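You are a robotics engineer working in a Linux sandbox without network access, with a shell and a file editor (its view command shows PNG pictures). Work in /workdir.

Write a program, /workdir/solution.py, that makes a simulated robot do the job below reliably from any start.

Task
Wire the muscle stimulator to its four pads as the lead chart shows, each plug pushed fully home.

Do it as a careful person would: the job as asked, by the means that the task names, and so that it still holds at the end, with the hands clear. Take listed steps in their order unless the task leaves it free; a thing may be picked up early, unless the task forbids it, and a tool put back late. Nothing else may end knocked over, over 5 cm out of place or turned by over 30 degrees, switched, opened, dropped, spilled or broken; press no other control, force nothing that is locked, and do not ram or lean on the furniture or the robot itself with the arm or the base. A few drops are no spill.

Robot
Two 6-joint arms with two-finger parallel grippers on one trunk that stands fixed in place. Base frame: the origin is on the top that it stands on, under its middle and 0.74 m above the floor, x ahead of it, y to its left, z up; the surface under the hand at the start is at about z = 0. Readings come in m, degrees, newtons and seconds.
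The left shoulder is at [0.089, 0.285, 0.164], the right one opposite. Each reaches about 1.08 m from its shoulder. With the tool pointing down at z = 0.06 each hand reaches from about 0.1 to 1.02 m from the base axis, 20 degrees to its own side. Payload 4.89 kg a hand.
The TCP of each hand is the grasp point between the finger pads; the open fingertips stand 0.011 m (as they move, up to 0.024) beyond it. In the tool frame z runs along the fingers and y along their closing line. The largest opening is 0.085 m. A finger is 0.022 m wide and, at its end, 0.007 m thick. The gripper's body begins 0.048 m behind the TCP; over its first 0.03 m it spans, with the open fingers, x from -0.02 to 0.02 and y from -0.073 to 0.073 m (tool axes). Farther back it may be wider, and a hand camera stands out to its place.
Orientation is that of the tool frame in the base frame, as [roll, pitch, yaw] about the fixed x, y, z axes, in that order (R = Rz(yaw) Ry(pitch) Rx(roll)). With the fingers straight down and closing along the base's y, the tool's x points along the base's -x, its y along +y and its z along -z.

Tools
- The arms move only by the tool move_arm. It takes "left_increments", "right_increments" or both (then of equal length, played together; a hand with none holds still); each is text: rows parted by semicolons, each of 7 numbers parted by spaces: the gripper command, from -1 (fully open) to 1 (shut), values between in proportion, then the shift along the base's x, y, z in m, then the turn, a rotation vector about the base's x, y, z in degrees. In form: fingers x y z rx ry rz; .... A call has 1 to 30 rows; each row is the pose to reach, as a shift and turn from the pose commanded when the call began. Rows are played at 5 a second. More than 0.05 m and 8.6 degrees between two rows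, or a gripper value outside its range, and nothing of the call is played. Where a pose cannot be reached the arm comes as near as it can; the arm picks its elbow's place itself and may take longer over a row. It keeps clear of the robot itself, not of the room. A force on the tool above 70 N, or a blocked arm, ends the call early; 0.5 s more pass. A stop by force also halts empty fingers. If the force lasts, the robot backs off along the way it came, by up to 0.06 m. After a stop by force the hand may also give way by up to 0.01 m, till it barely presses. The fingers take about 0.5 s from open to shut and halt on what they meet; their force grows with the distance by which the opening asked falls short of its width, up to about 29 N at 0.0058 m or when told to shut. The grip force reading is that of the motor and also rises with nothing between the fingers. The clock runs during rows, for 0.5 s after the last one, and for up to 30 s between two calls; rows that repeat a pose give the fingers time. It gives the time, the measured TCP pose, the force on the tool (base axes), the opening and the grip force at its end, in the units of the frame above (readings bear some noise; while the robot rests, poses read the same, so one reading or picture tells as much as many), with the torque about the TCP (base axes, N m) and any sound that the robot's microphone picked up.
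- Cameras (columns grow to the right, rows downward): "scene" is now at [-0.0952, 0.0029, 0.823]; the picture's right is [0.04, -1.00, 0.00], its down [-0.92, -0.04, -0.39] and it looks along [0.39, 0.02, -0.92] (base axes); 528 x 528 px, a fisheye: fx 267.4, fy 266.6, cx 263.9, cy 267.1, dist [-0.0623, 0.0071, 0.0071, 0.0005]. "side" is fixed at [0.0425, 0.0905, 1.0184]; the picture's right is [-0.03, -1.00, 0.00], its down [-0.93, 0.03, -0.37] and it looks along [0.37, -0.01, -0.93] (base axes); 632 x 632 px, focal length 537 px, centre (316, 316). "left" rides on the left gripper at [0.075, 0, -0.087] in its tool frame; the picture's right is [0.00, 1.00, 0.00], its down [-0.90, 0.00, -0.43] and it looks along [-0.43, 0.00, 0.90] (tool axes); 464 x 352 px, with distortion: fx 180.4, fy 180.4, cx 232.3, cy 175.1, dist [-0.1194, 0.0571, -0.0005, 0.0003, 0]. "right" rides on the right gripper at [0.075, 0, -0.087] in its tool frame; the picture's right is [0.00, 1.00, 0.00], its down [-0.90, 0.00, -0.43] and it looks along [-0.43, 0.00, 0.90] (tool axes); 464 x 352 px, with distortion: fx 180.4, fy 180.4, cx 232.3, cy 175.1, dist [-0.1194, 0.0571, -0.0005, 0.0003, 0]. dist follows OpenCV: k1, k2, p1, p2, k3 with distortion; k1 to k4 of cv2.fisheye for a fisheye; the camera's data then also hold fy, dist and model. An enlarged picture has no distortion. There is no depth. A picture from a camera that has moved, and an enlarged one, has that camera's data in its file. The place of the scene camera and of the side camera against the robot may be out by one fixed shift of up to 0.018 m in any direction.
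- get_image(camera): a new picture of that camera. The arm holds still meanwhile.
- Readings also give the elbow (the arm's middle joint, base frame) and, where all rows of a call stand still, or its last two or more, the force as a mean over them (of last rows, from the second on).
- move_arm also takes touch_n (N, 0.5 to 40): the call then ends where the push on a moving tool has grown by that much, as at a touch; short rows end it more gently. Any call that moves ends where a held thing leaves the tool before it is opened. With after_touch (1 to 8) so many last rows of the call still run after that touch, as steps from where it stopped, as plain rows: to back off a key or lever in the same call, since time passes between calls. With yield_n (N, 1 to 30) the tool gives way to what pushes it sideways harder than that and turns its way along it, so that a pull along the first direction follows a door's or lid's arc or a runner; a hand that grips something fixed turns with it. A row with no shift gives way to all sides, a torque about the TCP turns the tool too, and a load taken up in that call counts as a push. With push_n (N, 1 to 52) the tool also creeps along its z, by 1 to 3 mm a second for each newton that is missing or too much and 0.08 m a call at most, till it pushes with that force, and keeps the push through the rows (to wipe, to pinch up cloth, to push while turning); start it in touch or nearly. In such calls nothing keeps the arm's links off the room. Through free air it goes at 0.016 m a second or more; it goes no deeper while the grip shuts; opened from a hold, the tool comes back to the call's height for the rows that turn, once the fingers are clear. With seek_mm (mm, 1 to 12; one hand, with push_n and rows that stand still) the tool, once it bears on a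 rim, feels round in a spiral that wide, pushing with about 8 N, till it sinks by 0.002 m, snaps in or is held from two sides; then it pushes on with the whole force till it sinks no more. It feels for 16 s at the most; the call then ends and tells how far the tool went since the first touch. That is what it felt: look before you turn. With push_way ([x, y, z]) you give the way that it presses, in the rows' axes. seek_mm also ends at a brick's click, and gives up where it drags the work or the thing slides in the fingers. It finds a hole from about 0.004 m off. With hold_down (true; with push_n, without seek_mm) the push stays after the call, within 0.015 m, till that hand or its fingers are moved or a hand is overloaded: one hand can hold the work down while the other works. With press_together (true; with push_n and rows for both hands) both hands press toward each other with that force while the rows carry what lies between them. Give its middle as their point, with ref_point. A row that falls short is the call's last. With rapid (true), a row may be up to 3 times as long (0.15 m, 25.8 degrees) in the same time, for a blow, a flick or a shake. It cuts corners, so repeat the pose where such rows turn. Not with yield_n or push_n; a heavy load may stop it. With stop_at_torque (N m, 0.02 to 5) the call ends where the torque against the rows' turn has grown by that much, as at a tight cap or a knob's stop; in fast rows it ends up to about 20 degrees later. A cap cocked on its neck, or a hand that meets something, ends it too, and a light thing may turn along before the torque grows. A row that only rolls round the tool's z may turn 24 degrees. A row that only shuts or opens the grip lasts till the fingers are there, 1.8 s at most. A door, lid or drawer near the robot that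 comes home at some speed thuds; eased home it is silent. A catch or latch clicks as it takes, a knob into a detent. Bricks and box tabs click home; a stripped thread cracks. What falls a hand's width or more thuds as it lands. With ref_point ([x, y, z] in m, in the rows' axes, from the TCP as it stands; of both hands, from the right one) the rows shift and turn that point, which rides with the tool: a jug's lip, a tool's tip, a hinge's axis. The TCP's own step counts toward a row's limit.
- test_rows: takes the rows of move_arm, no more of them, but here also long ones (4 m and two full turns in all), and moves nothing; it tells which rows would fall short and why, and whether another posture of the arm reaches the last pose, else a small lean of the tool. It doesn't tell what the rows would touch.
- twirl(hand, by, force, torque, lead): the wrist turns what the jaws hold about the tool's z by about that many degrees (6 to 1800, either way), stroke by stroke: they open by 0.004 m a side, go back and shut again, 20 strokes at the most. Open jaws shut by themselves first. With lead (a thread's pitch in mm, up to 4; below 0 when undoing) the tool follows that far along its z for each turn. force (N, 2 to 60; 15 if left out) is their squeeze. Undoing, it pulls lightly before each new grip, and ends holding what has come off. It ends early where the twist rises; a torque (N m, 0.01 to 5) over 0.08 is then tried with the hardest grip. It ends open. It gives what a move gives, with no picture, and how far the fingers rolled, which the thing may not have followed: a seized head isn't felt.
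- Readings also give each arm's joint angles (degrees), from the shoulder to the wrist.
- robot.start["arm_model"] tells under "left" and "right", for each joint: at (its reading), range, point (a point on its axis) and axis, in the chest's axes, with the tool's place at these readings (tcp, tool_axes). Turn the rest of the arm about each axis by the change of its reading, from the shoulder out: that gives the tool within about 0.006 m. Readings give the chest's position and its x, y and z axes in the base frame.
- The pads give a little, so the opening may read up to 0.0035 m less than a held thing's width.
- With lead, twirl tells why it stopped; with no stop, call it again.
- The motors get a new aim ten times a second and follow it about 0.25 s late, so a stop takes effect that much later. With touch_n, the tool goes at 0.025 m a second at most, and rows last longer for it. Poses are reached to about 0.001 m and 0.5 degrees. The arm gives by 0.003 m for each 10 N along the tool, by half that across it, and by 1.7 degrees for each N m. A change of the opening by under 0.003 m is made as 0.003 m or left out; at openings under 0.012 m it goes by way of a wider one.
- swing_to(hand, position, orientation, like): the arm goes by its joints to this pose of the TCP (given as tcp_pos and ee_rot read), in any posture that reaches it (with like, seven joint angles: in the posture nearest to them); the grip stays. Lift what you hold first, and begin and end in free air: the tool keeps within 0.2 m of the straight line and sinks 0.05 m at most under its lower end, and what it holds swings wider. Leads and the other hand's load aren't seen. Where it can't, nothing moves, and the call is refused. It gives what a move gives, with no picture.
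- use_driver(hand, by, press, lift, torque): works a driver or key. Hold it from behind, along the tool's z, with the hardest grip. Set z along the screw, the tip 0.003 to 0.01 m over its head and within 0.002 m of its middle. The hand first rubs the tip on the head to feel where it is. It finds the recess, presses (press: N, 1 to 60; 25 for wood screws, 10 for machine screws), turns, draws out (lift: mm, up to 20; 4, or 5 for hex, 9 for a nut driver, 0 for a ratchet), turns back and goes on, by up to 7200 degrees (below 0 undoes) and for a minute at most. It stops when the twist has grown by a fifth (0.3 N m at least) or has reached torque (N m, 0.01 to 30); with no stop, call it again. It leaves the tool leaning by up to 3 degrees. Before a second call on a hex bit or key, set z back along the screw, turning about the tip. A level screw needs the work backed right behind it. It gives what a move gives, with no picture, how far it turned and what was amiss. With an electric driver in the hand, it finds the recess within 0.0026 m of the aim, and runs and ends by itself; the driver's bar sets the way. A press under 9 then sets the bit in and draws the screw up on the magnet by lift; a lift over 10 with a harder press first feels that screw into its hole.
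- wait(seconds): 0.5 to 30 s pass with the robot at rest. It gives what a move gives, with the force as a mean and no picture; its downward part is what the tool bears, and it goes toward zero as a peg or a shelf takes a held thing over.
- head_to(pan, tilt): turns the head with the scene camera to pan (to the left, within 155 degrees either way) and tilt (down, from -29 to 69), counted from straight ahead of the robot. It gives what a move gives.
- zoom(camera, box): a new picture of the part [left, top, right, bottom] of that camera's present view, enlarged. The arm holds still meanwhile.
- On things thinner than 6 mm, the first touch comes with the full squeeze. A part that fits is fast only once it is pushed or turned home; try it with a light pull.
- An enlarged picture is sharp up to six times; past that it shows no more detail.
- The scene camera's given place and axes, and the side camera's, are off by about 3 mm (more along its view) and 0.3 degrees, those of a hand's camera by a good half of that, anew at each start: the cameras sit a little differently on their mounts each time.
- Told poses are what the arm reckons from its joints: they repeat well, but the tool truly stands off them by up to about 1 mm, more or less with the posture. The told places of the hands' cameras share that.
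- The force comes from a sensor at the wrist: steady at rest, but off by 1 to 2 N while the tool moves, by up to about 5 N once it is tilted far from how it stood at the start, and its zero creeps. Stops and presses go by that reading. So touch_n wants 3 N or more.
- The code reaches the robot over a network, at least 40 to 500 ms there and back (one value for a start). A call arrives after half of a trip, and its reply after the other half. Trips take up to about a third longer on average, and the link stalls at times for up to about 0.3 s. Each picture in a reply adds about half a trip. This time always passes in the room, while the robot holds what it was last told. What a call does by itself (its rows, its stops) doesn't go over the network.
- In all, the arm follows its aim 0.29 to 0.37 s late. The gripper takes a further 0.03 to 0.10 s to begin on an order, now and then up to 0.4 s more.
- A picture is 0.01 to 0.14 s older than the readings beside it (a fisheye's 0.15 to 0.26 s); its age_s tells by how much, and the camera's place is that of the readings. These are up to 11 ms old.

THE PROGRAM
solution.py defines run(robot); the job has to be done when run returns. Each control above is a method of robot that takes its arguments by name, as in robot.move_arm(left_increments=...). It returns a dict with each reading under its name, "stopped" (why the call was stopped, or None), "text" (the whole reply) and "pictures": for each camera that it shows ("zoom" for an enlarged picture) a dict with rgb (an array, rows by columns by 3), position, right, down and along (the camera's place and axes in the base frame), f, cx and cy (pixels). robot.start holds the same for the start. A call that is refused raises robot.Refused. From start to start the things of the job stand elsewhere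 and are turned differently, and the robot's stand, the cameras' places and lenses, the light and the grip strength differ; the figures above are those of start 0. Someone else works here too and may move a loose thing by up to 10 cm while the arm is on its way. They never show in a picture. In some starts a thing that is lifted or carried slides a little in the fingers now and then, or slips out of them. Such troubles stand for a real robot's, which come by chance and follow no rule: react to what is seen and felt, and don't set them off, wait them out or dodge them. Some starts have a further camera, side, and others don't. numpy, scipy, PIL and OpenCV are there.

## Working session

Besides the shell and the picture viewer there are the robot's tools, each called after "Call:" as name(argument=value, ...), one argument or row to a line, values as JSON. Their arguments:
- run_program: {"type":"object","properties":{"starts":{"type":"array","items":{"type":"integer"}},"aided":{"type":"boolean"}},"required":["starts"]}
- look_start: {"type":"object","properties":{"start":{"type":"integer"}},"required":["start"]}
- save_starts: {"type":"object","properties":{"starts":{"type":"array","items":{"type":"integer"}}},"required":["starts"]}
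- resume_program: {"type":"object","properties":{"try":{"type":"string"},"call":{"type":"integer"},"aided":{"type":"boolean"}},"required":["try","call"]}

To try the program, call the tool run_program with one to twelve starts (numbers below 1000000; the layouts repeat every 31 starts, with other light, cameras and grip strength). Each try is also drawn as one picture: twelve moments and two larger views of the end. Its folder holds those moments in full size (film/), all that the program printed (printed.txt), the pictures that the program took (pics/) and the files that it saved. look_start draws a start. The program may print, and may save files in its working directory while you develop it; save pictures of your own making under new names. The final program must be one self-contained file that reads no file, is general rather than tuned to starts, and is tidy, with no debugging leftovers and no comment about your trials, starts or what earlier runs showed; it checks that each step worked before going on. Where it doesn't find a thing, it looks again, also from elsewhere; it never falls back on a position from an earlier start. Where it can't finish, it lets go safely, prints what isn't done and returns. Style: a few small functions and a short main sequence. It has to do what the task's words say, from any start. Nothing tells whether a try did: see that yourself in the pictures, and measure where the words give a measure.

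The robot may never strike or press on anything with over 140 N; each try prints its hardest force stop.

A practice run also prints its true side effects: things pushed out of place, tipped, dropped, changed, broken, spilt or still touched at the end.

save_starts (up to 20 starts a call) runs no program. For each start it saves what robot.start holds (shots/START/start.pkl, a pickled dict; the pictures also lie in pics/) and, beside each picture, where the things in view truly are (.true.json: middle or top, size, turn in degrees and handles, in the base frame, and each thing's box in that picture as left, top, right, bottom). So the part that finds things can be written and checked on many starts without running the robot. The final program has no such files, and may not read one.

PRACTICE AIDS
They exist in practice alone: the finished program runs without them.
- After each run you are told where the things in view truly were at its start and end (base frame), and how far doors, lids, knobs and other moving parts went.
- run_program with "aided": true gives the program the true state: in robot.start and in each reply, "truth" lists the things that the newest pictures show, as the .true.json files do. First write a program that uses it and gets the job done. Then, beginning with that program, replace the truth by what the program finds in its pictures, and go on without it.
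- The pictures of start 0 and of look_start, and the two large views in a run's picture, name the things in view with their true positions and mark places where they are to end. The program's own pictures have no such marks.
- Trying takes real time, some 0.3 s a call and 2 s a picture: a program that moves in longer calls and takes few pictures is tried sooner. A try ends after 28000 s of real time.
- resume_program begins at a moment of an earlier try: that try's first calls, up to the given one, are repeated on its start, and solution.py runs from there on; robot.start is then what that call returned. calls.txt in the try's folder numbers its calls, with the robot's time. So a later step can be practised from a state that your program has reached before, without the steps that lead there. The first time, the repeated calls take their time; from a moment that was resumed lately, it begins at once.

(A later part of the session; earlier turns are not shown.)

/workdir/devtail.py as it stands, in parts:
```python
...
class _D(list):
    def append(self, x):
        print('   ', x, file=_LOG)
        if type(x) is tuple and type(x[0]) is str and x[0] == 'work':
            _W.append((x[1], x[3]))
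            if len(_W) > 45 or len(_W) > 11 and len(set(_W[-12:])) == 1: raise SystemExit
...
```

```bash
cd /workdir && sed -n 1860,2201p solution.py
```

```text
    places = loose_end_places(scene, lead) if lead.seated else lift_places(scene, lead, pinned)
    tipper = 'right' if marks[:, 1].mean() > scene.poses['output'][1] else 'left'

    def onward(hand, grasp, hang):
        return leashed(lifting(hand, grasp, 0.25 if lead.seated else 0.35)[::-3], anchor, CORD - hang)
    for choice in islice(pinches(scene, lead, places, onward, tipper if pinned == 'output' else None), 5):
        if carrying := plan_carry(scene, lead, grips, *choice):
            return *choice, *carrying
    return None


def tip_up(arm, scene, stroke):
    """Bear on the stimulator's end on this arm's side and draw it outward, so that its other end comes up."""
    options, lifter = tip_options(scene, arm.hand), scene.arms[OTHER[arm.hand]]
    gaps = arm_gaps(options, lifter.hand, [lifter.pose, *lifting(lifter.hand, lifter.pose)[::-3]])
    choice = best_of([(cost, (stance, gap)) for (cost, stance, _), gap in zip(options, gaps)], lambda option: option[1],
                     least=-0.012)
    if choice is None:
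        raise Trouble('there is no room to tip the stimulator off it')
    arm.opening = 0
    travel(arm, scene, tip_pose(scene.poses['output'], arm.hand, choice[0], 0.1), least=-0.012)
    with suppress(Trouble):  # The other hand may hide it.
        locate(scene, 'output', arm.look(placed(scene.poses['output'], 0.04 * UP), 1.25))
    arm.bracing, inward = True, MIRROR[arm.hand][1] * heading(scene.poses['output'][3] + 90)
    for inset in (0, 0.005, 0.01):
        arm.go(shifted(tip_pose(scene.poses['output'], arm.hand, choice[0], 0.02), inset * inward), 0.02)
        bear_down(arm, 52)
        arm.play(straight(arm.told, shifted(arm.told, -stroke * inward), 0.002))
        if arm.force[2] > 25:
            return -stroke * inward
        arm.go(shifted(arm.told, 0.05 * UP), 0.02)
    raise Trouble('the finger slips off the stimulator')


def move_lead(scene, lead, hand, spot, stance, hang, place, height, path):
    """Lift a lead, feeling whether it snags, and carry it to where its plugs can be taken."""
    arm, helper, tries = scene.arms[hand], scene.arms[OTHER[hand]], min(lead.snags, 2)
    pinned = pinned_by(scene, lead) == 'output'
    pinch(arm, scene, lead, spot, stance)
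    drag = tip_up(helper, scene, 0.02 + 0.003 * tries) if pinned else None
    feel = {'touch_n': 5 + tries} if pinned or tries or lead.seated or is_plug(scene, lead, spot) else {}
    free = arm.play(leashed(lifting(hand, arm.told, height), arm.anchor, CORD - hang), 6, **feel)
    if not free:
        lead.snags += 1
        arm.play(straight(arm.told, shifted(arm.taken_at, 0.015 * UP), 0.02), touch_n=6)
        let_go(arm, GAPE)
    if pinned:
        helper.play(straight(helper.told, shifted(helper.told, -0.75 * drag), 0.002))
        ease_off(helper)
        retire(helper, scene)
    if not free:
        raise Trouble('it does not come up freely')
    arm.follow(straight(arm.told, path[0], 0.025) + path[1:], **feel if lead.seated and hang else {})
    if not lead.moved:
        lead.moved, lead.tries = True, 0
    lead.landings.append(place)
    let_go(arm, GAPE)


def lies_at_foot(scene, lead):
    """Whether a lead lies against a foot of the robot, close to it or where the foot hides it."""
    feet = [(scene.shadow(np.linspace(foot, foot + height * UP, 8)), radius + margin)
            for (foot, radius), (height, margin) in product(FEET, [(0.07, 0.037), (0.14, 0.02)])]
    return any(near(scene.marks[lead.colour], *foot).sum() > 5 for foot in feet)


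def hover_views(scene, place):
    """Two pictures of a place from a hand that hovers over it, from sides unlike each other's and the head's."""
    def hover(yaw):
        return at_height(place[:2], 0.22) - 0.04 * heading(yaw), tool_axes(heading(yaw), -UP, 0)
    options = [(heading(yaw)[:2] @ unit(scene.eye[:2] - place[:2]) / 100, (hand, hover(yaw - 55), hover(yaw + 55)))
               for hand, yaw in product(MIRROR, range(0, 360, 20))]
    if (choice := best_of(options, lambda option: room(scene, *option))) is None:
        raise Trouble('there is no room to look at it')
    arm, pics = scene.arms[choice[0]], []
    arm.opening = PINCH
    for pose in choice[1:]:
        travel(arm, scene, pose)
        pics.append(arm.look(at_height(place[:2], 0.04), 1.3))
    retire(arm, scene)
    return pics


def in_space(scene, colour, pics):
    """A lead's marks, each raised along the head camera's ray to where these pictures show the cord too, or else NaN."""
    shares = np.linspace(0, 0.16, 100)[:, None]
    rays = (1 - shares) * at_height(scene.marks[colour], 0)[:, None] + shares * scene.eye
    seen = np.min([sample(cv2.dilate(tint(log_colours(pic), colour), np.ones((4, 4))), project(pic, rays)) for pic in pics], 0)
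    best = ndimage.gaussian_filter1d(np.minimum(seen, 0.6), 2).argmax(1)
    return np.where(seen.max(1, keepdims=True) > 0.4, rays[range(len(rays)), best], np.nan)


def arched_places(scene, lead, pad, far):
    """(cost, spot, length) for pinching a cord that runs from its pad to a far point, about this length of it from the pad."""
    if not (spots := scene.cords[lead.colour]):
        raise Trouble('it is not in view')
    runs = 0.85 * np.nan_to_num(along_cord(np.r_[scene.shadow(pad), 0, np.nan], spots, 0.1, CORD), posinf=0)
    costs = abs(runs - (CORD - np.linalg.norm(pad - far)) / 2) / 5 + [0.01 * setbacks_at(lead, spot) for spot in spots]
    pics, places = hover_views(scene, 0.7 * spots[costs.argmin()][:3] + 0.3 * pad), []
    cords = {colour: in_space(scene, colour, pics) for colour in HUES if len(scene.marks[colour])}
    others = np.nan_to_num(np.vstack([-UP] + [cords[colour] for colour in cords if colour != lead.colour]), nan=-1)
    for spot, length, cost in zip(spots, runs, costs):
        points = cords[lead.colour][near(scene.marks[lead.colour], [spot], 0.015)]
        points = points[np.isfinite(points[:, 0])]
        if len(points) > 25:
            middle = np.median(points, 0)
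            _, spread, (way, _) = np.linalg.svd(points[:, :2] - middle[:2], full_matrices=False)
            crowding = max(0.03 - distance_to(middle, others[others[:, 2] > middle[2] - 0.02]), 0)
            pose = np.r_[middle[:2], max(middle[2] - 0.014, 0), np.degrees(np.arctan2(way[1], way[0]))]
            places.append((cost + points[:, 2].std() + spread[1] / spread[0] / 50 + crowding, pose,
                           max(length, np.linalg.norm(middle - pad))))
    return places


def plan_draw(scene, lead, pad, far, hand, grasp, length):
    """Poses that take a pinched cord over its pad plug and down beyond it, away from the robot; or None."""
    away, (start, R) = unit(unit((pad - far) * [1, 1, 0]) + 0.7 * X), grasp
    rest = max(CORD - length - 0.04, np.linalg.norm(start - far)) if 'output' in lead.seated else np.inf

    def poses(goal):
        corners = start, at_height(0.8 * start[:2] + 0.2 * goal[:2], 0.13), at_height(goal[:2], 0.13), goal
        return leashed(leashed(through([(p, R) for p in corners], 0.005), far, rest), pad, length + 0.02)
    options = [(abs(veer) / 5000 + z / 5, at_height(pad[:2], z) + max(length - 0.05, 0.05) * turn(UP, veer) @ away)
               for veer, z in product(range(-60, 61, 20), (0.045, 0.07, 0.11))]
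    goal = best_of(options, lambda goal: room(scene, hand, *poses(goal)[:8:-6]))
    return None if goal is None else poses(goal)


def plan_tug(scene, lead):
    """(hand, grasp, poses) for drawing a cord that sits in its pad away from where its other end is."""
    ends, marks = [scene.seated_body(lead, end, BODY + SLEEVE)[-1] for end in THINGS], scene.marks[lead.colour]
    if 'output' not in lead.seated and len(marks):
        ends[1] = at_height(marks[distance_to(marks, ends[:1]).argmax()], 0)
    options = [(cost + abs(lean) / 4000, (hand, pinch_pose(spot, flip, lean), length)) for (cost, spot, length), hand, flip, lean
               in product(arched_places(scene, lead, *ends), MIRROR, (0, 180), (0, -20, 20))]
    while choice := best_of(options, lambda way: room(scene, way[0], shifted(way[1], 0.012 * UP), backed(way[1], 0.09))):
        hand, grasp, _ = choice
        if path := plan_draw(scene, lead, *ends, *choice):
            return hand, grasp, path
        options = [(cost, way) for cost, way in options if way[0] != hand or rows_apart(way[1], grasp, 0.008) > 4]
    raise Trouble('there is no room to take it')


def tug_cord(scene, lead):
    """Draw a cord out beyond its pad, gently enough to leave its plugs in."""
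    lead.tugs += 1
    hand, grasp, path = plan_tug(scene, lead)
    arm = scene.arms[hand]
    lead.setbacks.append(scene.shadow(grasp[0]))
    arm.opening = GAPE
    travel(arm, scene, backed(grasp, 0.09))
    come_down(arm, scene, grasp, 0.0105)
    arm.grip(0)
    if not 0.0006 < arm.width < 0.008:
        raise Trouble('it is not in the fingers')
    arm.play(path, 30, touch_n=4)
    let_go(arm)


def slid(case, aside, stroke):
    """Where a push on the stimulator's front, this far left of its middle, takes it."""
    turning = -stroke * aside / (GYRATION ** 2 + aside ** 2)
    return case + np.r_[(stroke + turning * aside) * heading(case[3]), np.degrees(turning)]


def plan_slide(scene):
    """(hand, pose, stroke) for sliding the stimulator back a little, if no hand fits between it and the robot.

    Its outer end, which has nothing behind it, should go farthest. The inner hand lies along its front and cannot turn it.
    """
    case, first, options = scene.poses['output'], scene.first.poses['output'], []
    way, outer = heading(case[3]), np.sign(case[1] - scene.poses['pad'][1])
    blockers = np.vstack([scene.clutter, footprint(scene.poses['pad'], BOARD)[:, :2]])
    wanted = 0.245 - distance_to(placed(case, SOCKETS), [foot for foot, _ in FEET]).min()
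    for hand, aside, stroke in product(MIRROR, outer * np.array([0.02, 0.04, 0.055, 0.07]), np.linspace(0.01, 0.06, 11)):
        end = slid(case, aside * (MIRROR[hand][1] != outer), stroke)
        turned = abs(end[3] - first[3]) + abs(end[3] - case[3])  # It may turn more than foreseen.
        if wanted < max(stroke, 0.024) or not near(end, [first], 0.044) or turned > 25 \
                or near(footprint(end, CASE), blockers, 0.003).any():
            continue
        outcome = abs(end[3] + 7 * outer) / 1000 - (end - case)[:3] @ way / 3 + abs(aside) / 50
        for lean, tilt, before in product((12, 7), range(-70, 71, 10), (0.03, 0.016)):
            R = tool_axes(way, turn(way, tilt) @ -UP, lean)
            pose = placed(case, [CASE[0] - before, aside, 0.042]) - R @ [PAD_HALF, 0, FINGERTIP], R
            options.append((outcome + abs(tilt) / 20000 - lean / 3000 - before / 3, (hand, pose, stroke)))
    return best_of(options, lambda option: room(scene, option[0], option[1], backed(option[1], 0.06)), 0.01, -0.005)


def slide_back(scene, lead, hand, pose, stroke):
    """Feel for the stimulator's front with shut fingers, and push it back by this stroke."""
    arm, way = scene.arms[hand], heading(scene.poses['output'][3])
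    arm.opening = 0
    lead.slides += 1
    travel(arm, scene, backed(pose, 0.06), least=-0.01)
    arm.go(pose, 0.02, touch_n=6)
    arm.play(straight(arm.told, shifted(arm.told, 0.06 * way), 0.003), touch_n=4)
    if 'force' not in (arm.stopped or ''):
        raise Trouble('the stimulator is not where it was')
    arm.go(shifted(arm.told, (stroke + 0.002) * (way + 0.1 * UP)), 0.003, touch_n=35)


# ---------------------------------------------------------------- the job

MOST_STEPS, MOST_SLIDES, MOST_TUGS = 90, 3, 5


def open_work(scene):
    """The leads that are not wired or lie against the robot, the most urgent first.

    The pads nearer the stimulator come first, so that no cord arches over a pad that is still empty.
    But no further lead is fetched while two lie loose by the board.
    """
    crowded = sum(len(lead.seated) < 2 and not scene.lies_away(lead) for lead in scene.leads) > 1

    def urgency(lead):
        away = scene.lies_away(lead)
        return lead.tries // 5, not lead.seated, not must_go(scene, lead), crowded and away, -PADS[lead.pad, 1], away, lead.output
    return (sorted([lead for lead in scene.leads if lead.undone()], key=urgency)
            or sorted([lead for lead in scene.leads if lies_at_foot(scene, lead)], key=lambda lead: lead.tugs))


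def plan_step(scene, lead):
    """What to do next for a lead: the place that is concerned, the action and its further arguments."""
    case, loose = scene.poses['output'], [end for end in THINGS if end not in lead.seated]
    tug = scene.hole(lead, 'pad')[0], tug_cord, []
    if not lead.undone():
        if lead.tugs >= MOST_TUGS:
            raise Trouble('its cord stays by the robot')
        return tug
    for end in lead.undone():
        if end in lead.seated and setbacks_at(lead, scene.hole(lead, end)[0]) < 4:
            return scene.hole(lead, end)[0], push_again, [end]
    if not loose:
        raise Trouble('its plug does not go home')
    if lead.slides < MOST_SLIDES and not setbacks_at(lead, case) and (choice := plan_slide(scene)):
        return case, slide_back, choice
    grips = {end: usable_grips(scene, lead, end) for end in loose}
    if choice := choose_plug(scene, lead, grips):
        return choice[0], plug_in, choice
    if choice := plan_move(scene, lead, grips):
        return choice[1], move_lead, choice
    if loose != ['output'] or lead.tugs >= MOST_TUGS:
        raise Trouble('there is no room to move it')
    return tug


def put_back(arm, scene):
    arm.play(straight(arm.told, shifted(arm.told, 0.03 * UP), 0.02))
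    travel(arm, scene, shifted(arm.taken_at, 0.04 * UP), step=0.03)
    arm.play(straight(arm.told, shifted(arm.taken_at, 0.003 * UP), 0.005), touch_n=6)


def withdraw(scene):
    """Put back what a hand still holds, lift the hands clear and park both arms."""
    arms = sorted(scene.arms.values(), key=lambda arm: not arm.bracing)
    for arm in arms:
        if arm.still_holds() and not arm.docked:
            with suppress(Trouble):
                put_back(arm, scene)
        if arm.bracing:
            ease_off(arm)
        elif arm.opening == 0 or arm.pose[0][2] < 0.1:
            let_go(arm)
    for arm in arms + arms:
        if abs(arm.q - PARK).max() > 3:
            with suppress(Trouble):
                retire(arm, scene)


def calibrate(head, scene):
    """Correct the hand cameras' places by the fingers, and the head camera's by where a hand camera sees the board."""
    for arm in scene.arms.values():
        arm.lens_shift -= finger_middle(arm.look(arm.pose[0], 3), arm.pose, arm.width, 0.007)
    head.calibrated, lead = True, scene.leads[0]
    _, hand, lean, _ = usable_grips(scene, lead, 'pad')[0]
    try:
        carry(scene.arms[hand], scene, lead, 'pad', planned_hold(lean))
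    finally:
        withdraw(scene)
    board = scene.poses['pad']
    if locate(scene, 'pad', head.look(footprint(board, 1.25 * np.array(BOARD)))):
        head.correct(at_height(board[:2], 0) - scene.poses['pad'][:3])


def take_step(scene):
    """Do one step for the most urgent lead that allows one."""
    for lead in open_work(scene):
        try:
            place, action, arguments = plan_step(scene, lead)
        except FAILURES as trouble:
            print(f'{lead.colour} lead: {trouble}')
            continue
        lead.tries += 1
        try:
            action(scene, lead, *arguments)
        except FAILURES as trouble:
            print(f'{lead.colour} lead: {trouble}')
            lead.setbacks.append(place[:2])
        return withdraw(scene)
    for lead in scene.leads:
        lead.setbacks.clear()
    raise Trouble('no lead can be worked on')


def clear_the_view(arms):
    """Raise the arms that are not parked, then swing them to where they park."""
    arms = [arm for arm in arms.values() if abs(arm.q - PARK).max() > 3]
    for arm in arms:
        arm.opening = GAPE
        arm.play(swung(arm.hand, arm.q, np.r_[arm.q[0], PARK[1:]], 0.045))
    for arm in arms:
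        arm.play(swung(arm.hand, arm.q, PARK, 0.045))


def report(leads):
    """Print what is left undone."""
    ends = [f'the {lead.colour} lead into {f"pad {lead.letter}" if end == "pad" else f"output {lead.output + 1}"}'
            for lead in leads for end in lead.undone()]
    print('Not done:', ', '.join(ends) or ('laying the cords clear of the robot' if leads else 'none of the wiring'))


def run(robot):
    arms, head, leads = {hand: Arm(robot, hand) for hand in MIRROR}, Head(robot), []
    pans = [0, 15, -15, 30, 0, 8]
    head.aim(pans.pop(0))
    for _ in range(MOST_STEPS):
        try:
            clear_the_view(arms)
            leads = leads or read_wiring(head)
            scene = survey(head, arms, leads)
            if not head.calibrated:
                calibrate(head, scene)
            elif open_work(scene):
                take_step(scene)
            else:
                return
        except FAILURES as trouble:
            print(trouble)
            if not pans:
                break
            head.aim(pans.pop(0))
    report(leads)
```

```bash
cd /workdir && rm -rf src_final1 && cp -r src src_final1 && cp solution.py final1.py.txt && md5sum solution.py
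```

```text
5d925cd8f1bf811c76b7c76c7f8589df  solution.py
```

Call:
run_program(
  starts=[400,403,406,409,412,415,418,421,424,427,430,433],
)

```text
start 400: the program ran to its end; ended at 1055 s after 487 calls; force stops 0; side effects: none; picture: runs/063_start400/film.png
truly, at the start (base frame, m): red lead middle [0.256, 0.066, 0.002]; red plug middle [0.105, 0.087, 0.006], turned -77.0 degrees; red plug middle [0.116, 0.042, 0.006], turned -77.0 degrees; blue lead middle [0.336, -0.064, 0.002]; blue plug middle [0.204, -0.01, 0.006], turned -117.0 degrees; blue plug middle [0.184, -0.052, 0.006], turned -117.0 degrees; yellow lead middle [0.386, 0.734, 0.002]; yellow plug middle [0.237, 0.751, 0.006], turned -88.0 degrees; yellow plug middle [0.239, 0.705, 0.006], turned -88.0 degrees; green lead middle [0.386, 0.604, 0.002]; green plug middle [0.24, 0.633, 0.006], turned -92.0 degrees; green plug middle [0.238, 0.587, 0.006], turned -92.0 degrees; pad board middle [0.304, 0.202, 0.014], turned -93.0 degrees; clear tube middle [0.345, -0.175, 0.064], turned 180.0 degrees; lead chart middle [0.548, 0.302, 0.089], turned -63.0 degrees; clear tube middle [0.345, -0.235, 0.064], turned 180.0 degrees
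truly, at the end (base frame, m): red lead middle [0.269, 0.404, 0.064]; red plug middle [0.269, 0.509, 0.036], turned 92.0 degrees; blue lead middle [0.319, 0.315, 0.065]; blue plug middle [0.27, 0.465, 0.036], turned 93.0 degrees; yellow lead middle [0.196, 0.262, 0.039]; yellow plug middle [0.266, 0.159, 0.04], turned 106.0 degrees; yellow plug middle [0.272, 0.421, 0.036], turned -88.0 degrees; green lead middle [0.288, 0.373, 0.067]; green plug middle [0.273, 0.377, 0.036], turned 92.0 degrees; green plug middle [0.343, 0.246, 0.04], turned 153.0 degrees

start 403: the program ran to its end; ended at 1190 s after 500 calls; force stops 0; side effects: none; picture: runs/063_start403/film.png
truly, at the start (base frame, m): red lead middle [0.336, -0.224, 0.004]; red plug middle [0.204, -0.156, 0.006], turned -102.0 degrees; red plug middle [0.191, -0.2, 0.006], turned -96.0 degrees; blue lead middle [0.369, -0.201, 0.003]; blue plug middle [0.235, -0.242, 0.006], turned -51.0 degrees; blue plug middle [0.243, -0.296, 0.006], turned -70.0 degrees; yellow lead middle [0.317, 0.358, 0.002]; yellow plug middle [0.168, 0.355, 0.006], turned -79.0 degrees; yellow plug middle [0.177, 0.309, 0.006], turned -79.0 degrees; green lead middle [0.437, 0.442, 0.003]; green plug middle [0.29, 0.415, 0.006], turned -70.0 degrees; green plug middle [0.307, 0.37, 0.006], turned -73.0 degrees; lead chart middle [0.585, -0.091, 0.089], turned -85.0 degrees; muscle stimulator middle [0.37, 0.195, 0.037], turned -82.0 degrees
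truly, at the end (base frame, m): red lead middle [0.21, 0.228, 0.038]; red plug middle [0.161, 0.132, 0.04], turned 12.0 degrees; red plug middle [0.294, 0.251, 0.036], turned -82.0 degrees; blue lead middle [0.262, 0.147, 0.033]; blue plug middle [0.23, 0.038, 0.04], turned -32.0 degrees; blue plug middle [0.3, 0.208, 0.036], turned -83.0 degrees; yellow lead middle [0.224, 0.117, 0.052]; yellow plug middle [0.306, 0.164, 0.036], turned -82.0 degrees; yellow plug middle [0.156, 0.042, 0.04], turned 62.0 degrees; green lead middle [0.215, 0.114, 0.032]; green plug middle [0.312, 0.12, 0.036], turned 99.0 degrees; green plug middle [0.235, 0.128, 0.04], turned -1.0 degrees
green lead: the green plug does not enter its hole
yellow lead: the yellow plug is not where it should be

start 406: the program ran to its end; ended at 909 s after 427 calls; force stops 0; side effects: none; picture: runs/063_start406/film.png
truly, at the start (base frame, m): red lead middle [0.331, -0.249, 0.002]; red plug middle [0.205, -0.191, 0.006], turned -122.0 degrees; red plug middle [0.18, -0.23, 0.006], turned -122.0 degrees; blue lead middle [0.474, -0.312, 0.002]; blue plug middle [0.327, -0.29, 0.006], turned -90.0 degrees; blue plug middle [0.327, -0.336, 0.006], turned -90.0 degrees; yellow lead middle [0.38, 0.563, 0.002]; yellow plug middle [0.234, 0.531, 0.006], turned -69.0 degrees; yellow plug middle [0.251, 0.488, 0.006], turned -69.0 degrees; green lead middle [0.242, 0.353, 0.002]; green plug middle [0.138, 0.245, 0.006], turned -53.0 degrees; lead chart middle [0.622, 0.042, 0.089], turned -86.0 degrees; muscle stimulator middle [0.382, 0.198, 0.037], turned -96.0 degrees; leaflet middle [0.881, -0.23, 0.133], turned 90.0 degrees
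truly, at the end (base frame, m): red lead middle [0.212, 0.17, 0.039]; red plug middle [0.129, 0.093, 0.04], turned 135.0 degrees; red plug middle [0.322, 0.271, 0.036], turned 83.0 degrees; blue lead middle [0.224, 0.193, 0.056]; blue plug middle [0.227, 0.029, 0.04], turned 36.0 degrees; blue plug middle [0.317, 0.227, 0.036], turned 83.0 degrees; yellow lead middle [0.249, 0.063, 0.048]; yellow plug middle [0.156, 0.007, 0.04], turned -50.0 degrees; yellow plug middle [0.313, 0.183, 0.036], turned 85.0 degrees; green lead middle [0.245, 0.036, 0.037]; green plug middle [0.308, 0.139, 0.036], turned 83.0 degrees
yellow lead: a cord lies across its plug

start 409: the program ran to its end; ended at 1484 s after 696 calls; force stops 1, the hardest at 70 N; side effects: none; picture: runs/063_start409/film.png
truly, at the start (base frame, m): red lead middle [0.207, 0.025, 0.002]; red plug middle [0.103, 0.129, 0.006], turned -122.0 degrees; red plug middle [0.072, 0.095, 0.006], turned -129.0 degrees; blue lead middle [0.305, -0.044, 0.003]; blue plug middle [0.16, 0.007, 0.006], turned -99.0 degrees; blue plug middle [0.159, -0.041, 0.006], turned -107.0 degrees; yellow lead middle [0.459, 0.841, 0.002]; yellow plug middle [0.309, 0.837, 0.006], turned -80.0 degrees; yellow plug middle [0.318, 0.792, 0.006], turned -80.0 degrees; green lead middle [0.326, 0.636, 0.002]; green plug middle [0.187, 0.659, 0.006], turned -106.0 degrees; green plug middle [0.175, 0.616, 0.006], turned -106.0 degrees; muscle stimulator middle [0.293, 0.491, 0.037], turned -93.0 degrees; clear tube middle [0.295, -0.125, 0.064], turned 180.0 degrees; lead chart middle [0.491, 0.314, 0.089], turned -83.0 degrees; clear tube middle [0.295, -0.185, 0.064], turned 180.0 degrees
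truly, at the end (base frame, m): red lead middle [0.281, 0.438, 0.073]; red plug middle [0.204, 0.298, 0.04], turned -38.0 degrees; red plug middle [0.282, 0.559, 0.036], turned 82.0 degrees; blue lead middle [0.281, 0.382, 0.072]; blue plug middle [0.281, 0.211, 0.04], turned -71.0 degrees; blue plug middle [0.276, 0.515, 0.036], turned -98.0 degrees; yellow lead middle [0.226, 0.28, 0.069]; yellow plug middle [0.27, 0.471, 0.036], turned 84.0 degrees; yellow plug middle [0.208, 0.208, 0.04], turned -54.0 degrees; green lead middle [0.25, 0.434, 0.047]; green plug middle [0.278, 0.301, 0.04], turned -11.0 degrees; green plug middle [0.265, 0.428, 0.036], turned -98.0 degrees
red lead: the red plug is not where it should be
green lead: the green plug does not enter its hole

start 412: the program ran to its end; ended at 1060 s after 500 calls; force stops 0; side effects: none; picture: runs/063_start412/film.png
truly, at the start (base frame, m): red lead middle [0.369, -0.166, 0.002]; red plug middle [0.222, -0.19, 0.006], turned -72.0 degrees; red plug middle [0.236, -0.233, 0.006], turned -72.0 degrees; blue lead middle [0.509, -0.287, 0.002]; blue plug middle [0.361, -0.322, 0.006], turned -55.0 degrees; blue plug middle [0.387, -0.36, 0.006], turned -55.0 degrees; yellow lead middle [0.479, 0.534, 0.002]; yellow plug middle [0.33, 0.535, 0.006], turned -82.0 degrees; yellow plug middle [0.337, 0.49, 0.006], turned -82.0 degrees; green lead middle [0.316, 0.348, 0.002]; green plug middle [0.169, 0.339, 0.006], turned -83.0 degrees; green plug middle [0.175, 0.294, 0.006], turned -83.0 degrees; lead chart middle [0.62, -0.047, 0.089], turned -88.0 degrees; pad board middle [0.265, -0.033, 0.014], turned -95.0 degrees; muscle stimulator middle [0.353, 0.219, 0.037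], turned -85.0 degrees; leaflet middle [0.881, -0.23, 0.133], turned 90.0 degrees
truly, at the end (base frame, m): red lead middle [0.206, 0.18, 0.044]; red plug middle [0.28, 0.276, 0.036], turned -84.0 degrees; red plug middle [0.229, 0.02, 0.04], turned 53.0 degrees; blue lead middle [0.268, 0.07, 0.047]; blue plug middle [0.29, -0.079, 0.04], turned 12.0 degrees; blue plug middle [0.284, 0.232, 0.036], turned -84.0 degrees; yellow lead middle [0.275, 0.019, 0.05]; yellow plug middle [0.289, 0.189, 0.036], turned -81.0 degrees; yellow plug middle [0.216, -0.069, 0.04], turned -152.0 degrees; green lead middle [0.293, 0.085, 0.036]; green plug middle [0.293, 0.145, 0.036], turned -84.0 degrees; green plug middle [0.302, 0.01, 0.04], turned 11.0 degrees

start 415: the program ran to its end; ended at 901 s after 439 calls; force stops 0; side effects: none; picture: runs/063_start415/film.png
truly, at the start (base frame, m): red lead middle [0.328, 0.017, 0.002]; red plug middle [0.182, 0.048, 0.006], turned -93.0 degrees; red plug middle [0.18, 0.002, 0.006], turned -93.0 degrees; blue lead middle [0.494, -0.031, 0.002]; blue plug middle [0.345, -0.026, 0.006], turned -83.0 degrees; blue plug middle [0.351, -0.072, 0.006], turned -83.0 degrees; yellow lead middle [0.396, 0.786, 0.002]; yellow plug middle [0.25, 0.755, 0.006], turned -69.0 degrees; yellow plug middle [0.267, 0.712, 0.006], turned -69.0 degrees; green lead middle [0.372, 0.631, 0.002]; green plug middle [0.224, 0.647, 0.006], turned -87.0 degrees; green plug middle [0.226, 0.601, 0.006], turned -87.0 degrees; lead chart middle [0.594, 0.167, 0.089], turned -90.0 degrees; clear tube middle [0.345, -0.175, 0.064], turned 180.0 degrees; pad board middle [0.322, 0.209, 0.014], turned -95.0 degrees; clear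 tube middle [0.345, -0.235, 0.064], turned 180.0 degrees
truly, at the end (base frame, m): red lead middle [0.338, 0.384, 0.067]; red plug middle [0.289, 0.257, 0.04], turned -41.0 degrees; red plug middle [0.285, 0.514, 0.036], turned -86.0 degrees; blue lead middle [0.303, 0.326, 0.067]; blue plug middle [0.288, 0.47, 0.036], turned 93.0 degrees; blue plug middle [0.354, 0.161, 0.04], turned -93.0 degrees; yellow lead middle [0.288, 0.33, 0.07]; yellow plug middle [0.281, 0.167, 0.04], turned -83.0 degrees; yellow plug middle [0.29, 0.426, 0.036], turned 93.0 degrees; green lead middle [0.248, 0.262, 0.031]; green plug middle [0.292, 0.382, 0.036], turned 94.0 degrees; green plug middle [0.362, 0.25, 0.04], turned -39.0 degrees
blue lead: something lies in the way of the fingers
blue lead: a cord lies across its plug

start 418: the program ran to its end; ended at 1065 s after 470 calls; force stops 0; side effects: none; picture: runs/063_start418/film.png
truly, at the start (base frame, m): red lead middle [0.483, -0.08, 0.002]; red plug middle [0.36, 0.005, 0.006], turned -116.0 degrees; red plug middle [0.34, -0.036, 0.006], turned -116.0 degrees; blue lead middle [0.252, -0.068, 0.002]; blue plug middle [0.121, 0.003, 0.006], turned -110.0 degrees; blue plug middle [0.105, -0.04, 0.006], turned -110.0 degrees; yellow lead middle [0.381, 0.745, 0.002]; yellow plug middle [0.25, 0.674, 0.006], turned -53.0 degrees; yellow plug middle [0.278, 0.638, 0.006], turned -53.0 degrees; green lead middle [0.375, 0.57, 0.002]; green plug middle [0.228, 0.595, 0.006], turned -91.0 degrees; green plug middle [0.227, 0.55, 0.006], turned -91.0 degrees; lead chart middle [0.598, 0.264, 0.089], turned -86.0 degrees; pad board middle [0.299, 0.154, 0.014], turned -91.0 degrees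; clear tube middle [0.345, -0.225, 0.064], turned 180.0 degrees; clear tube middle [0.345, -0.285, 0.064], turned 180.0 degrees
truly, at the end (base frame, m): red lead middle [0.297, 0.33, 0.061]; red plug middle [0.29, 0.464, 0.036], turned 94.0 degrees; red plug middle [0.263, 0.2, 0.04], turned 108.0 degrees; blue lead middle [0.238, 0.235, 0.026]; blue plug middle [0.334, 0.108, 0.04], turned 174.0 degrees; blue plug middle [0.293, 0.42, 0.036], turned -85.0 degrees; yellow lead middle [0.271, 0.264, 0.069]; yellow plug middle [0.26, 0.11, 0.04], turned -93.0 degrees; yellow plug middle [0.297, 0.376, 0.036], turned 94.0 degrees; green lead middle [0.252, 0.249, 0.033]; green plug middle [0.337, 0.198, 0.04], turned -140.0 degrees; green plug middle [0.3, 0.333, 0.036], turned -87.0 degrees
yellow lead: the left arm did not get there: stopped in row 20 (left hand): the held thing left the tool; the commanded pose is now the measured one

start 421: the program ran to its end; ended at 975 s after 484 calls; force stops 0; side effects: stim red lead is still touched; picture: runs/063_start421/film.png
truly, at the start (base frame, m): red lead middle [0.369, 0.107, 0.002]; red plug middle [0.221, 0.087, 0.006], turned -73.0 degrees; red plug middle [0.234, 0.043, 0.006], turned -73.0 degrees; blue lead middle [0.328, -0.097, 0.002]; blue plug middle [0.209, -0.016, 0.006], turned -126.0 degrees; blue plug middle [0.182, -0.053, 0.006], turned -126.0 degrees; yellow lead middle [0.385, 0.761, 0.002]; yellow plug middle [0.243, 0.715, 0.006], turned -63.0 degrees; yellow plug middle [0.264, 0.674, 0.006], turned -63.0 degrees; green lead middle [0.372, 0.539, 0.002]; green plug middle [0.231, 0.543, 0.006], turned -97.0 degrees; green plug middle [0.225, 0.498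, 0.006], turned -97.0 degrees; lead chart middle [0.587, 0.203, 0.089], turned -101.0 degrees; clear tube middle [0.345, -0.225, 0.064], turned 180.0 degrees; pad board middle [0.23, 0.241, 0.014], turned -94.0 degrees; clear tube middle [0.345, -0.285, 0.064], turned 180.0 degrees
truly, at the end (base frame, m): red lead middle [0.2, 0.411, 0.039]; red plug middle [0.197, 0.289, 0.04], turned 10.0 degrees; red plug middle [0.33, 0.463, 0.036], turned 95.0 degrees; blue lead middle [0.279, 0.328, 0.037]; blue plug middle [0.264, 0.193, 0.04], turned -49.0 degrees; blue plug middle [0.336, 0.42, 0.036], turned -83.0 degrees; yellow lead middle [0.288, 0.254, 0.051]; yellow plug middle [0.19, 0.199, 0.04], turned 123.0 degrees; yellow plug middle [0.341, 0.376, 0.036], turned 97.0 degrees; green lead middle [0.244, 0.371, 0.039]; green plug middle [0.27, 0.283, 0.04], turned -28.0 degrees; green plug middle [0.346, 0.332, 0.036], turned 97.0 degrees
red lead: there is no room to look at it
red lead: there is no room to look at it
red lead: there is no room to look at it
red lead: there is no room to look at it
red lead: there is no room to look at it
red lead: its cord stays by the robot
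no lead can be worked on
red lead: its cord stays by the robot
no lead can be worked on
red lead: its cord stays by the robot
no lead can be worked on
red lead: its cord stays by the robot
no lead can be worked on
red lead: its cord stays by the robot
no lead can be worked on
red lead: its cord stays by the robot
no lead can be worked on
Not done: laying the cords clear of the robot

start 424: the program ran to its end; ended at 1209 s after 546 calls; force stops 0; side effects: none; picture: runs/063_start424/film.png
truly, at the start (base frame, m): red lead middle [0.289, 0.115, 0.003]; red plug middle [0.15, 0.17, 0.006], turned -103.0 degrees; red plug middle [0.139, 0.124, 0.006], turned -104.0 degrees; blue lead middle [0.376, 0.041, 0.003]; blue plug middle [0.241, -0.018, 0.006], turned -62.0 degrees; blue plug middle [0.263, -0.059, 0.006], turned -56.0 degrees; yellow lead middle [0.514, 0.749, 0.002]; yellow plug middle [0.365, 0.733, 0.006], turned -75.0 degrees; yellow plug middle [0.377, 0.689, 0.006], turned -75.0 degrees; green lead middle [0.451, 0.548, 0.002]; green plug middle [0.326, 0.627, 0.006], turned -114.0 degrees; green plug middle [0.307, 0.586, 0.006], turned -114.0 degrees; lead chart middle [0.6, 0.191, 0.089], turned -93.0 degrees; clear tube middle [0.345, -0.175, 0.064], turned 180.0 degrees; pad board middle [0.315, 0.203, 0.015], turned -90.0 degrees; clear tube middle [0.345, -0.235, 0.064], turned 180.0 degrees
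truly, at the end (base frame, m): red lead middle [0.284, 0.334, 0.04]; red plug middle [0.301, 0.512, 0.036], turned 86.0 degrees; red plug middle [0.253, 0.255, 0.04], turned -36.0 degrees; blue lead middle [0.302, 0.292, 0.058]; blue plug middle [0.288, 0.144, 0.04], turned -93.0 degrees; blue plug middle [0.294, 0.468, 0.036], turned -98.0 degrees; yellow lead middle [0.228, 0.325, 0.044]; yellow plug middle [0.288, 0.425, 0.036], turned 81.0 degrees; yellow plug middle [0.22, 0.171, 0.04], turned 99.0 degrees; green lead middle [0.22, 0.287, 0.051]; green plug middle [0.322, 0.227, 0.04], turned 159.0 degrees; green plug middle [0.282, 0.381, 0.036], turned -98.0 degrees

start 427: the program ran to its end; ended at 995 s after 518 calls; force stops 0; side effects: none; picture: runs/063_start427/film.png
truly, at the start (base frame, m): red lead middle [0.437, 0.041, 0.002]; red plug middle [0.288, 0.04, 0.006], turned -81.0 degrees; red plug middle [0.295, -0.005, 0.006], turned -81.0 degrees; blue lead middle [0.245, -0.018, 0.002]; blue plug middle [0.099, 0.023, 0.006], turned -72.0 degrees; blue plug middle [0.113, -0.021, 0.006], turned -72.0 degrees; yellow lead middle [0.339, 0.715, 0.003]; yellow plug middle [0.2, 0.751, 0.006], turned -80.0 degrees; yellow plug middle [0.187, 0.695, 0.006], turned -104.0 degrees; green lead middle [0.248, 0.661, 0.002]; green plug middle [0.109, 0.608, 0.006], turned -61.0 degrees; green plug middle [0.13, 0.568, 0.006], turned -61.0 degrees; clear tube middle [0.295, -0.175, 0.064], turned 180.0 degrees; pad board middle [0.235, 0.205, 0.014], turned -82.0 degrees; clear tube middle [0.295, -0.235, 0.064], turned 180.0 degrees; lead chart middle [0.534, 0.317, 0.089], turned -76.0 degrees
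truly, at the end (base frame, m): red lead middle [0.205, 0.317, 0.058]; red plug middle [0.255, 0.513, 0.036], turned 107.0 degrees; red plug middle [0.2, 0.211, 0.04], turned -126.0 degrees; blue lead middle [0.231, 0.259, 0.05]; blue plug middle [0.295, 0.144, 0.04], turned 175.0 degrees; blue plug middle [0.267, 0.471, 0.036], turned -73.0 degrees; yellow lead middle [0.207, 0.264, 0.033]; yellow plug middle [0.279, 0.429, 0.036], turned 106.0 degrees; yellow plug middle [0.224, 0.124, 0.04], turned -67.0 degrees; green lead middle [0.24, 0.229, 0.036]; green plug middle [0.271, 0.231, 0.04], turned 172.0 degrees; green plug middle [0.292, 0.387, 0.036], turned -76.0 degrees

start 430: the program ran to its end; ended at 932 s after 464 calls; force stops 0; side effects: none; picture: runs/063_start430/film.png
truly, at the start (base frame, m): red lead middle [0.285, 0.163, 0.002]; red plug middle [0.157, 0.086, 0.006], turned -50.0 degrees; red plug middle [0.187, 0.051, 0.006], turned -50.0 degrees; blue lead middle [0.388, -0.03, 0.002]; blue plug middle [0.241, -0.003, 0.006], turned -92.0 degrees; blue plug middle [0.239, -0.049, 0.006], turned -92.0 degrees; yellow lead middle [0.461, 0.753, 0.002]; yellow plug middle [0.314, 0.779, 0.006], turned -91.0 degrees; yellow plug middle [0.313, 0.733, 0.006], turned -91.0 degrees; green lead middle [0.311, 0.585, 0.002]; green plug middle [0.173, 0.529, 0.006], turned -59.0 degrees; green plug middle [0.196, 0.489, 0.006], turned -59.0 degrees; pad board middle [0.367, 0.217, 0.016], turned -90.0 degrees; clear tube middle [0.345, -0.175, 0.064], turned 180.0 degrees; clear tube middle [0.345, -0.235, 0.064], turned 180.0 degrees; yellow ball middle [0.265, -0.175, 0.017], turned 180.0 degrees
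truly, at the end (base frame, m): red lead middle [0.248, 0.382, 0.032]; red plug middle [0.31, 0.52, 0.036], turned -81.0 degrees; red plug middle [0.326, 0.259, 0.04], turned 135.0 degrees; blue lead middle [0.358, 0.336, 0.07]; blue plug middle [0.405, 0.173, 0.04], turned -174.0 degrees; blue plug middle [0.316, 0.477, 0.036], turned -82.0 degrees; yellow lead middle [0.302, 0.312, 0.042]; yellow plug middle [0.323, 0.433, 0.036], turned 98.0 degrees; yellow plug middle [0.331, 0.169, 0.04], turned -176.0 degrees; green lead middle [0.33, 0.359, 0.029]; green plug middle [0.4, 0.263, 0.04], turned -21.0 degrees; green plug middle [0.328, 0.39, 0.036], turned 99.0 degrees

start 433: the program ran to its end; ended at 1150 s after 554 calls; force stops 0; side effects: none; picture: runs/063_start433/film.png
truly, at the start (base frame, m): red lead middle [0.325, 0.079, 0.002]; red plug middle [0.178, 0.054, 0.006], turned -71.0 degrees; red plug middle [0.193, 0.01, 0.006], turned -71.0 degrees; blue lead middle [0.281, -0.092, 0.002]; blue plug middle [0.149, -0.045, 0.006], turned -117.0 degrees; blue plug middle [0.128, -0.086, 0.006], turned -117.0 degrees; yellow lead middle [0.21, 0.758, 0.002]; yellow plug middle [0.077, 0.69, 0.006], turned -54.0 degrees; yellow plug middle [0.104, 0.653, 0.006], turned -54.0 degrees; green lead middle [0.443, 0.551, 0.002]; green plug middle [0.333, 0.651, 0.006], turned -124.0 degrees; green plug middle [0.308, 0.613, 0.006], turned -124.0 degrees; lead chart middle [0.507, 0.211, 0.089], turned -89.0 degrees; clear tube middle [0.295, -0.175, 0.064], turned 180.0 degrees; pad board middle [0.249, 0.211, 0.015], turned -92.0 degrees; clear tube middle [0.295, -0.235, 0.064], turned 180.0 degrees
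truly, at the end (base frame, m): red lead middle [0.268, 0.39, 0.056]; red plug middle [0.301, 0.516, 0.036], turned 82.0 degrees; red plug middle [0.194, 0.253, 0.04], turned -32.0 degrees; blue lead middle [0.254, 0.304, 0.059]; blue plug middle [0.23, 0.142, 0.04], turned 157.0 degrees; blue plug middle [0.294, 0.473, 0.036], turned -98.0 degrees; yellow lead middle [0.206, 0.307, 0.052]; yellow plug middle [0.161, 0.169, 0.04], turned -73.0 degrees; yellow plug middle [0.288, 0.429, 0.036], turned -98.0 degrees; green lead middle [0.21, 0.244, 0.085]; green plug middle [0.281, 0.385, 0.036], turned -97.0 degrees; green plug middle [0.263, 0.226, 0.04], turned -41.0 degrees
```

View /workdir/runs/063_start421/film.png

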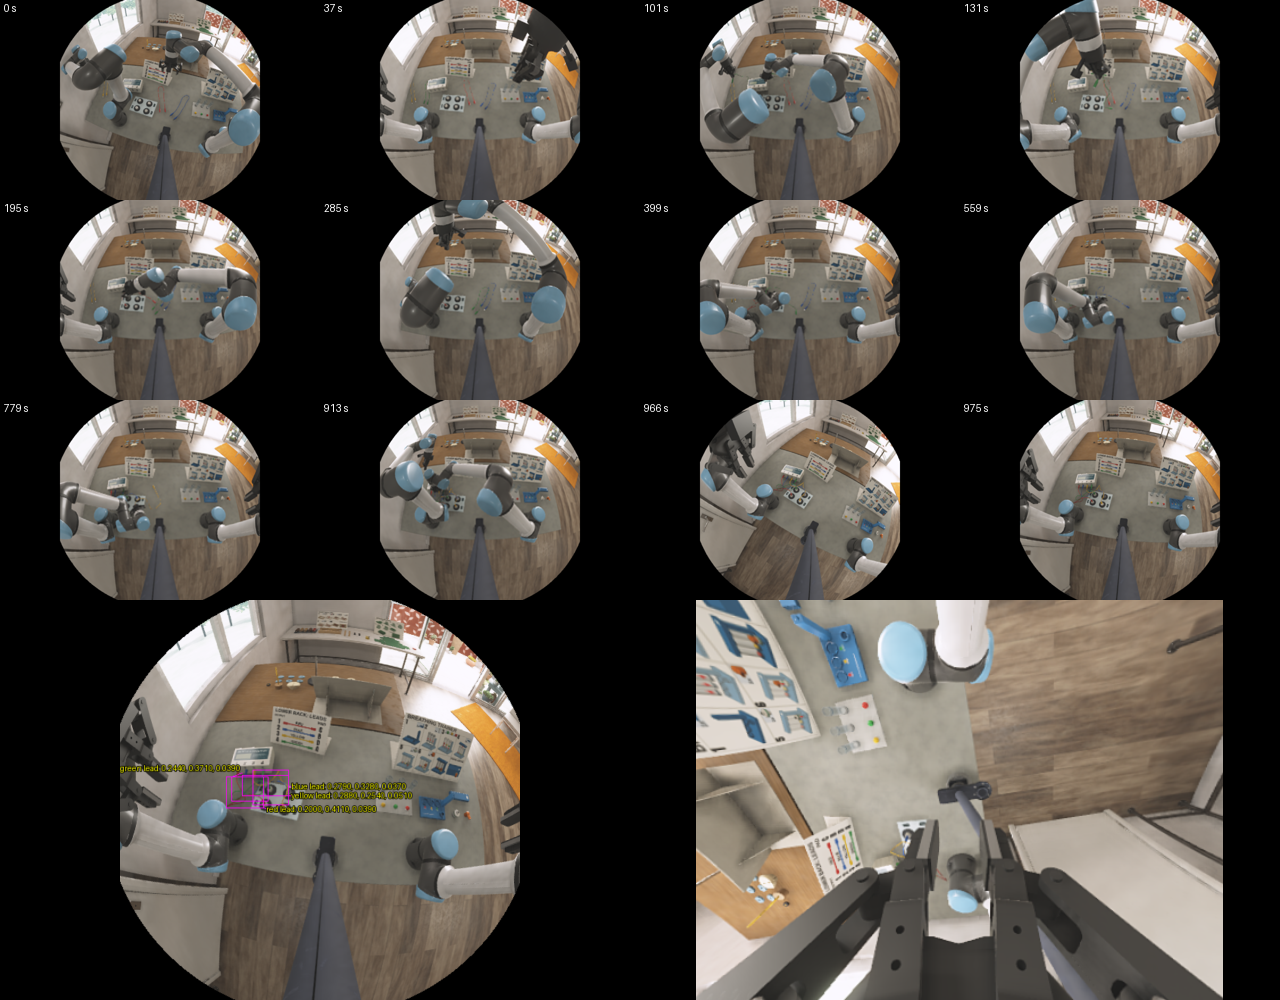

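```bash
cd /workdir && ls runs/063_start421 runs/063_start421/film && ls runs/063_start421/pics | tail -8 && cat sv.py | head -60
```

```text
runs/063_start421:
calls.txt
film
film.png
pics
printed.txt
solution.py

runs/063_start421/film:
00_0s.png
01_37s.png
02_101s.png
03_131s.png
04_195s.png
05_285s.png
06_399s.png
07_559s.png
08_779s.png
09_913s.png
10_966s.png
11_975s.png
529_scene.json
529_scene.png
530_zoom.json
530_zoom.png
531_zoom.json
531_zoom.png
532_zoom.json
532_zoom.png
# sv.py run item... : top views of the surveys before these work items
from tv1 import *
import re
def state(run,k):
    L=open(f'runs/{run}/log.txt').read().split('\n'); W=[i for i,l in enumerate(L) if "'work'" in l]+[len(L)-1]; i=W[k-1]
    Zs=[(j,int(re.search(r' z(\d+)',L[j]).group(1))) for j in range(i) if 'look<look_over' in L[j]][-3:]
    if "'state'" in L[i-1] or i==len(L)-1 and any("'state'" in l for l in L):
        return scene_of(run,Zs[0][1],eval(L[i-1].strip())[1] if "'state'" in L[i-1] else {c:['pad','output'] for c in HUES})
    seated={}; end=None; fl=0
    for l in L[Zs[0][0]:i]:
        if "('flat'" in l:
            y=eval(re.search(r'array\((\[.*\])\)',l).group(1)); end=y
        m=re.search(r"'seat', '(\w+)', ([-\d.]+)",l)
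        if m and float(m.group(2))>0.4: seated.setdefault(m.group(1),[]).append(end)
    sc,pics=scene_of(run,Zs[0][1])
    seated={c:['pad' if abs(y[1]-sc.poses['pad'][1])<0.05 else 'output' for y in v] for c,v in seated.items()}
    return scene_of(run,Zs[0][1],seated)
if __name__=='__main__':
    ims=[]; run=sys.argv[1]
    for a in sys.argv[2:]:
        if ':' in a: run,a=a.split(':')
        sc,pics=state(run,int(a)); im=draw(sc,pics)[20:,70:680].copy(); cv2.putText(im,f'{run} {a}',(3,14),0,0.5,(255,255,0),1); ims.append(im)
    show(ims,2 if len(ims)<7 else 3)
```

```bash
cd /workdir && cat > q.py <<'E'
import cv2,glob,numpy as np
rows=[]
for s in (421,400,406):
    z=sorted(glob.glob(f'runs/063_start{s}/pics/*_zoom.png'),key=lambda p:int(p.split('/')[-1].split('_')[0]))[-2:]
    ims=[cv2.resize(cv2.imread(p),(600,600)) for p in z]
    cv2.putText(ims[0],str(s),(5,25),0,0.8,(0,255,255),2)
    rows.append(np.vstack(ims))
cv2.imwrite('v/m.png',np.hstack(rows))
E
python q.py; sed -n 1,40p tv1.py
```

```text
from tv import *
import tv
import sys
def draw(scene,pics,z=0.004):
    step=0.002; xy=grid((0,-0.5),(0.66,1.0),step); im=np.ascontiguousarray(np.uint8(np.clip(vis(top_view(pics,at_height(xy,z)))*1.1,0,255))[::-1,::-1])
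    def px(p): return (int(round((1.0-p[1])/step)),int(round((0.66-p[0])/step)))
    for p in scene.clutter: cv2.circle(im,px(p),0,(255,0,255),-1)
    cv2.line(im,px((0,scene.wall)),px((0.66,scene.wall)),(255,0,255),1)
    for c in HUES:
        for p in scene.cords[c]: cv2.line(im,px(p[:3]-0.004*heading(p[3])),px(p[:3]+0.004*heading(p[3])),(0,0,0),1)
        for p in scene.plugs[c]: cv2.circle(im,px(p),5,(255,255,255),1); cv2.line(im,px(p),px(p[:3]+0.035*heading(p[3])),(0,255,255),1)
    for pose,box in ((scene.poses['pad'],BOARD),(scene.poses['output'],CASE)):
        cv2.polylines(im,[np.int32([px(placed(pose,[u,v,0])) for u,v in ((box[0],box[2]),(box[1],box[2]),(box[1],box[3]),(box[0],box[3]))])],True,(255,128,0),1)
    return im
class FakeHead(Head):
    def __init__(s,pics,chart=None): s.pics=list(pics); s.chart=chart; s.first=None
    def look_over(s,*a): return s.pics.pop(0)
    def behind_chart(s,xy): return np.zeros(xy.shape[:-1],bool) if s.chart is None else Head.behind_chart(s,xy)
def mkleads(): return [Lead('red',0,'C',2),Lead('blue',1,'B',1),Lead('yellow',2,'D',3),Lead('green',3,'A',0)]
def chartpic(pics):
    for p in pics:
        try: find_bars(p); return p
        except Trouble: pass
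if __name__=='__main__':
    ims=[]
    for i in map(int,sys.argv[1:]):
        pics,T=survey_data(i); t0=time.time(); sc=survey(FakeHead(pics,chartpic(pics)),fake_arms(),mkleads()); ims.append(draw(sc,pics)); print(i,round(time.time()-t0,1),round(sc.wall,3),[len(sc.cords[c]) for c in HUES],[len(sc.plugs[c]) for c in HUES])
    show(ims,2)
```

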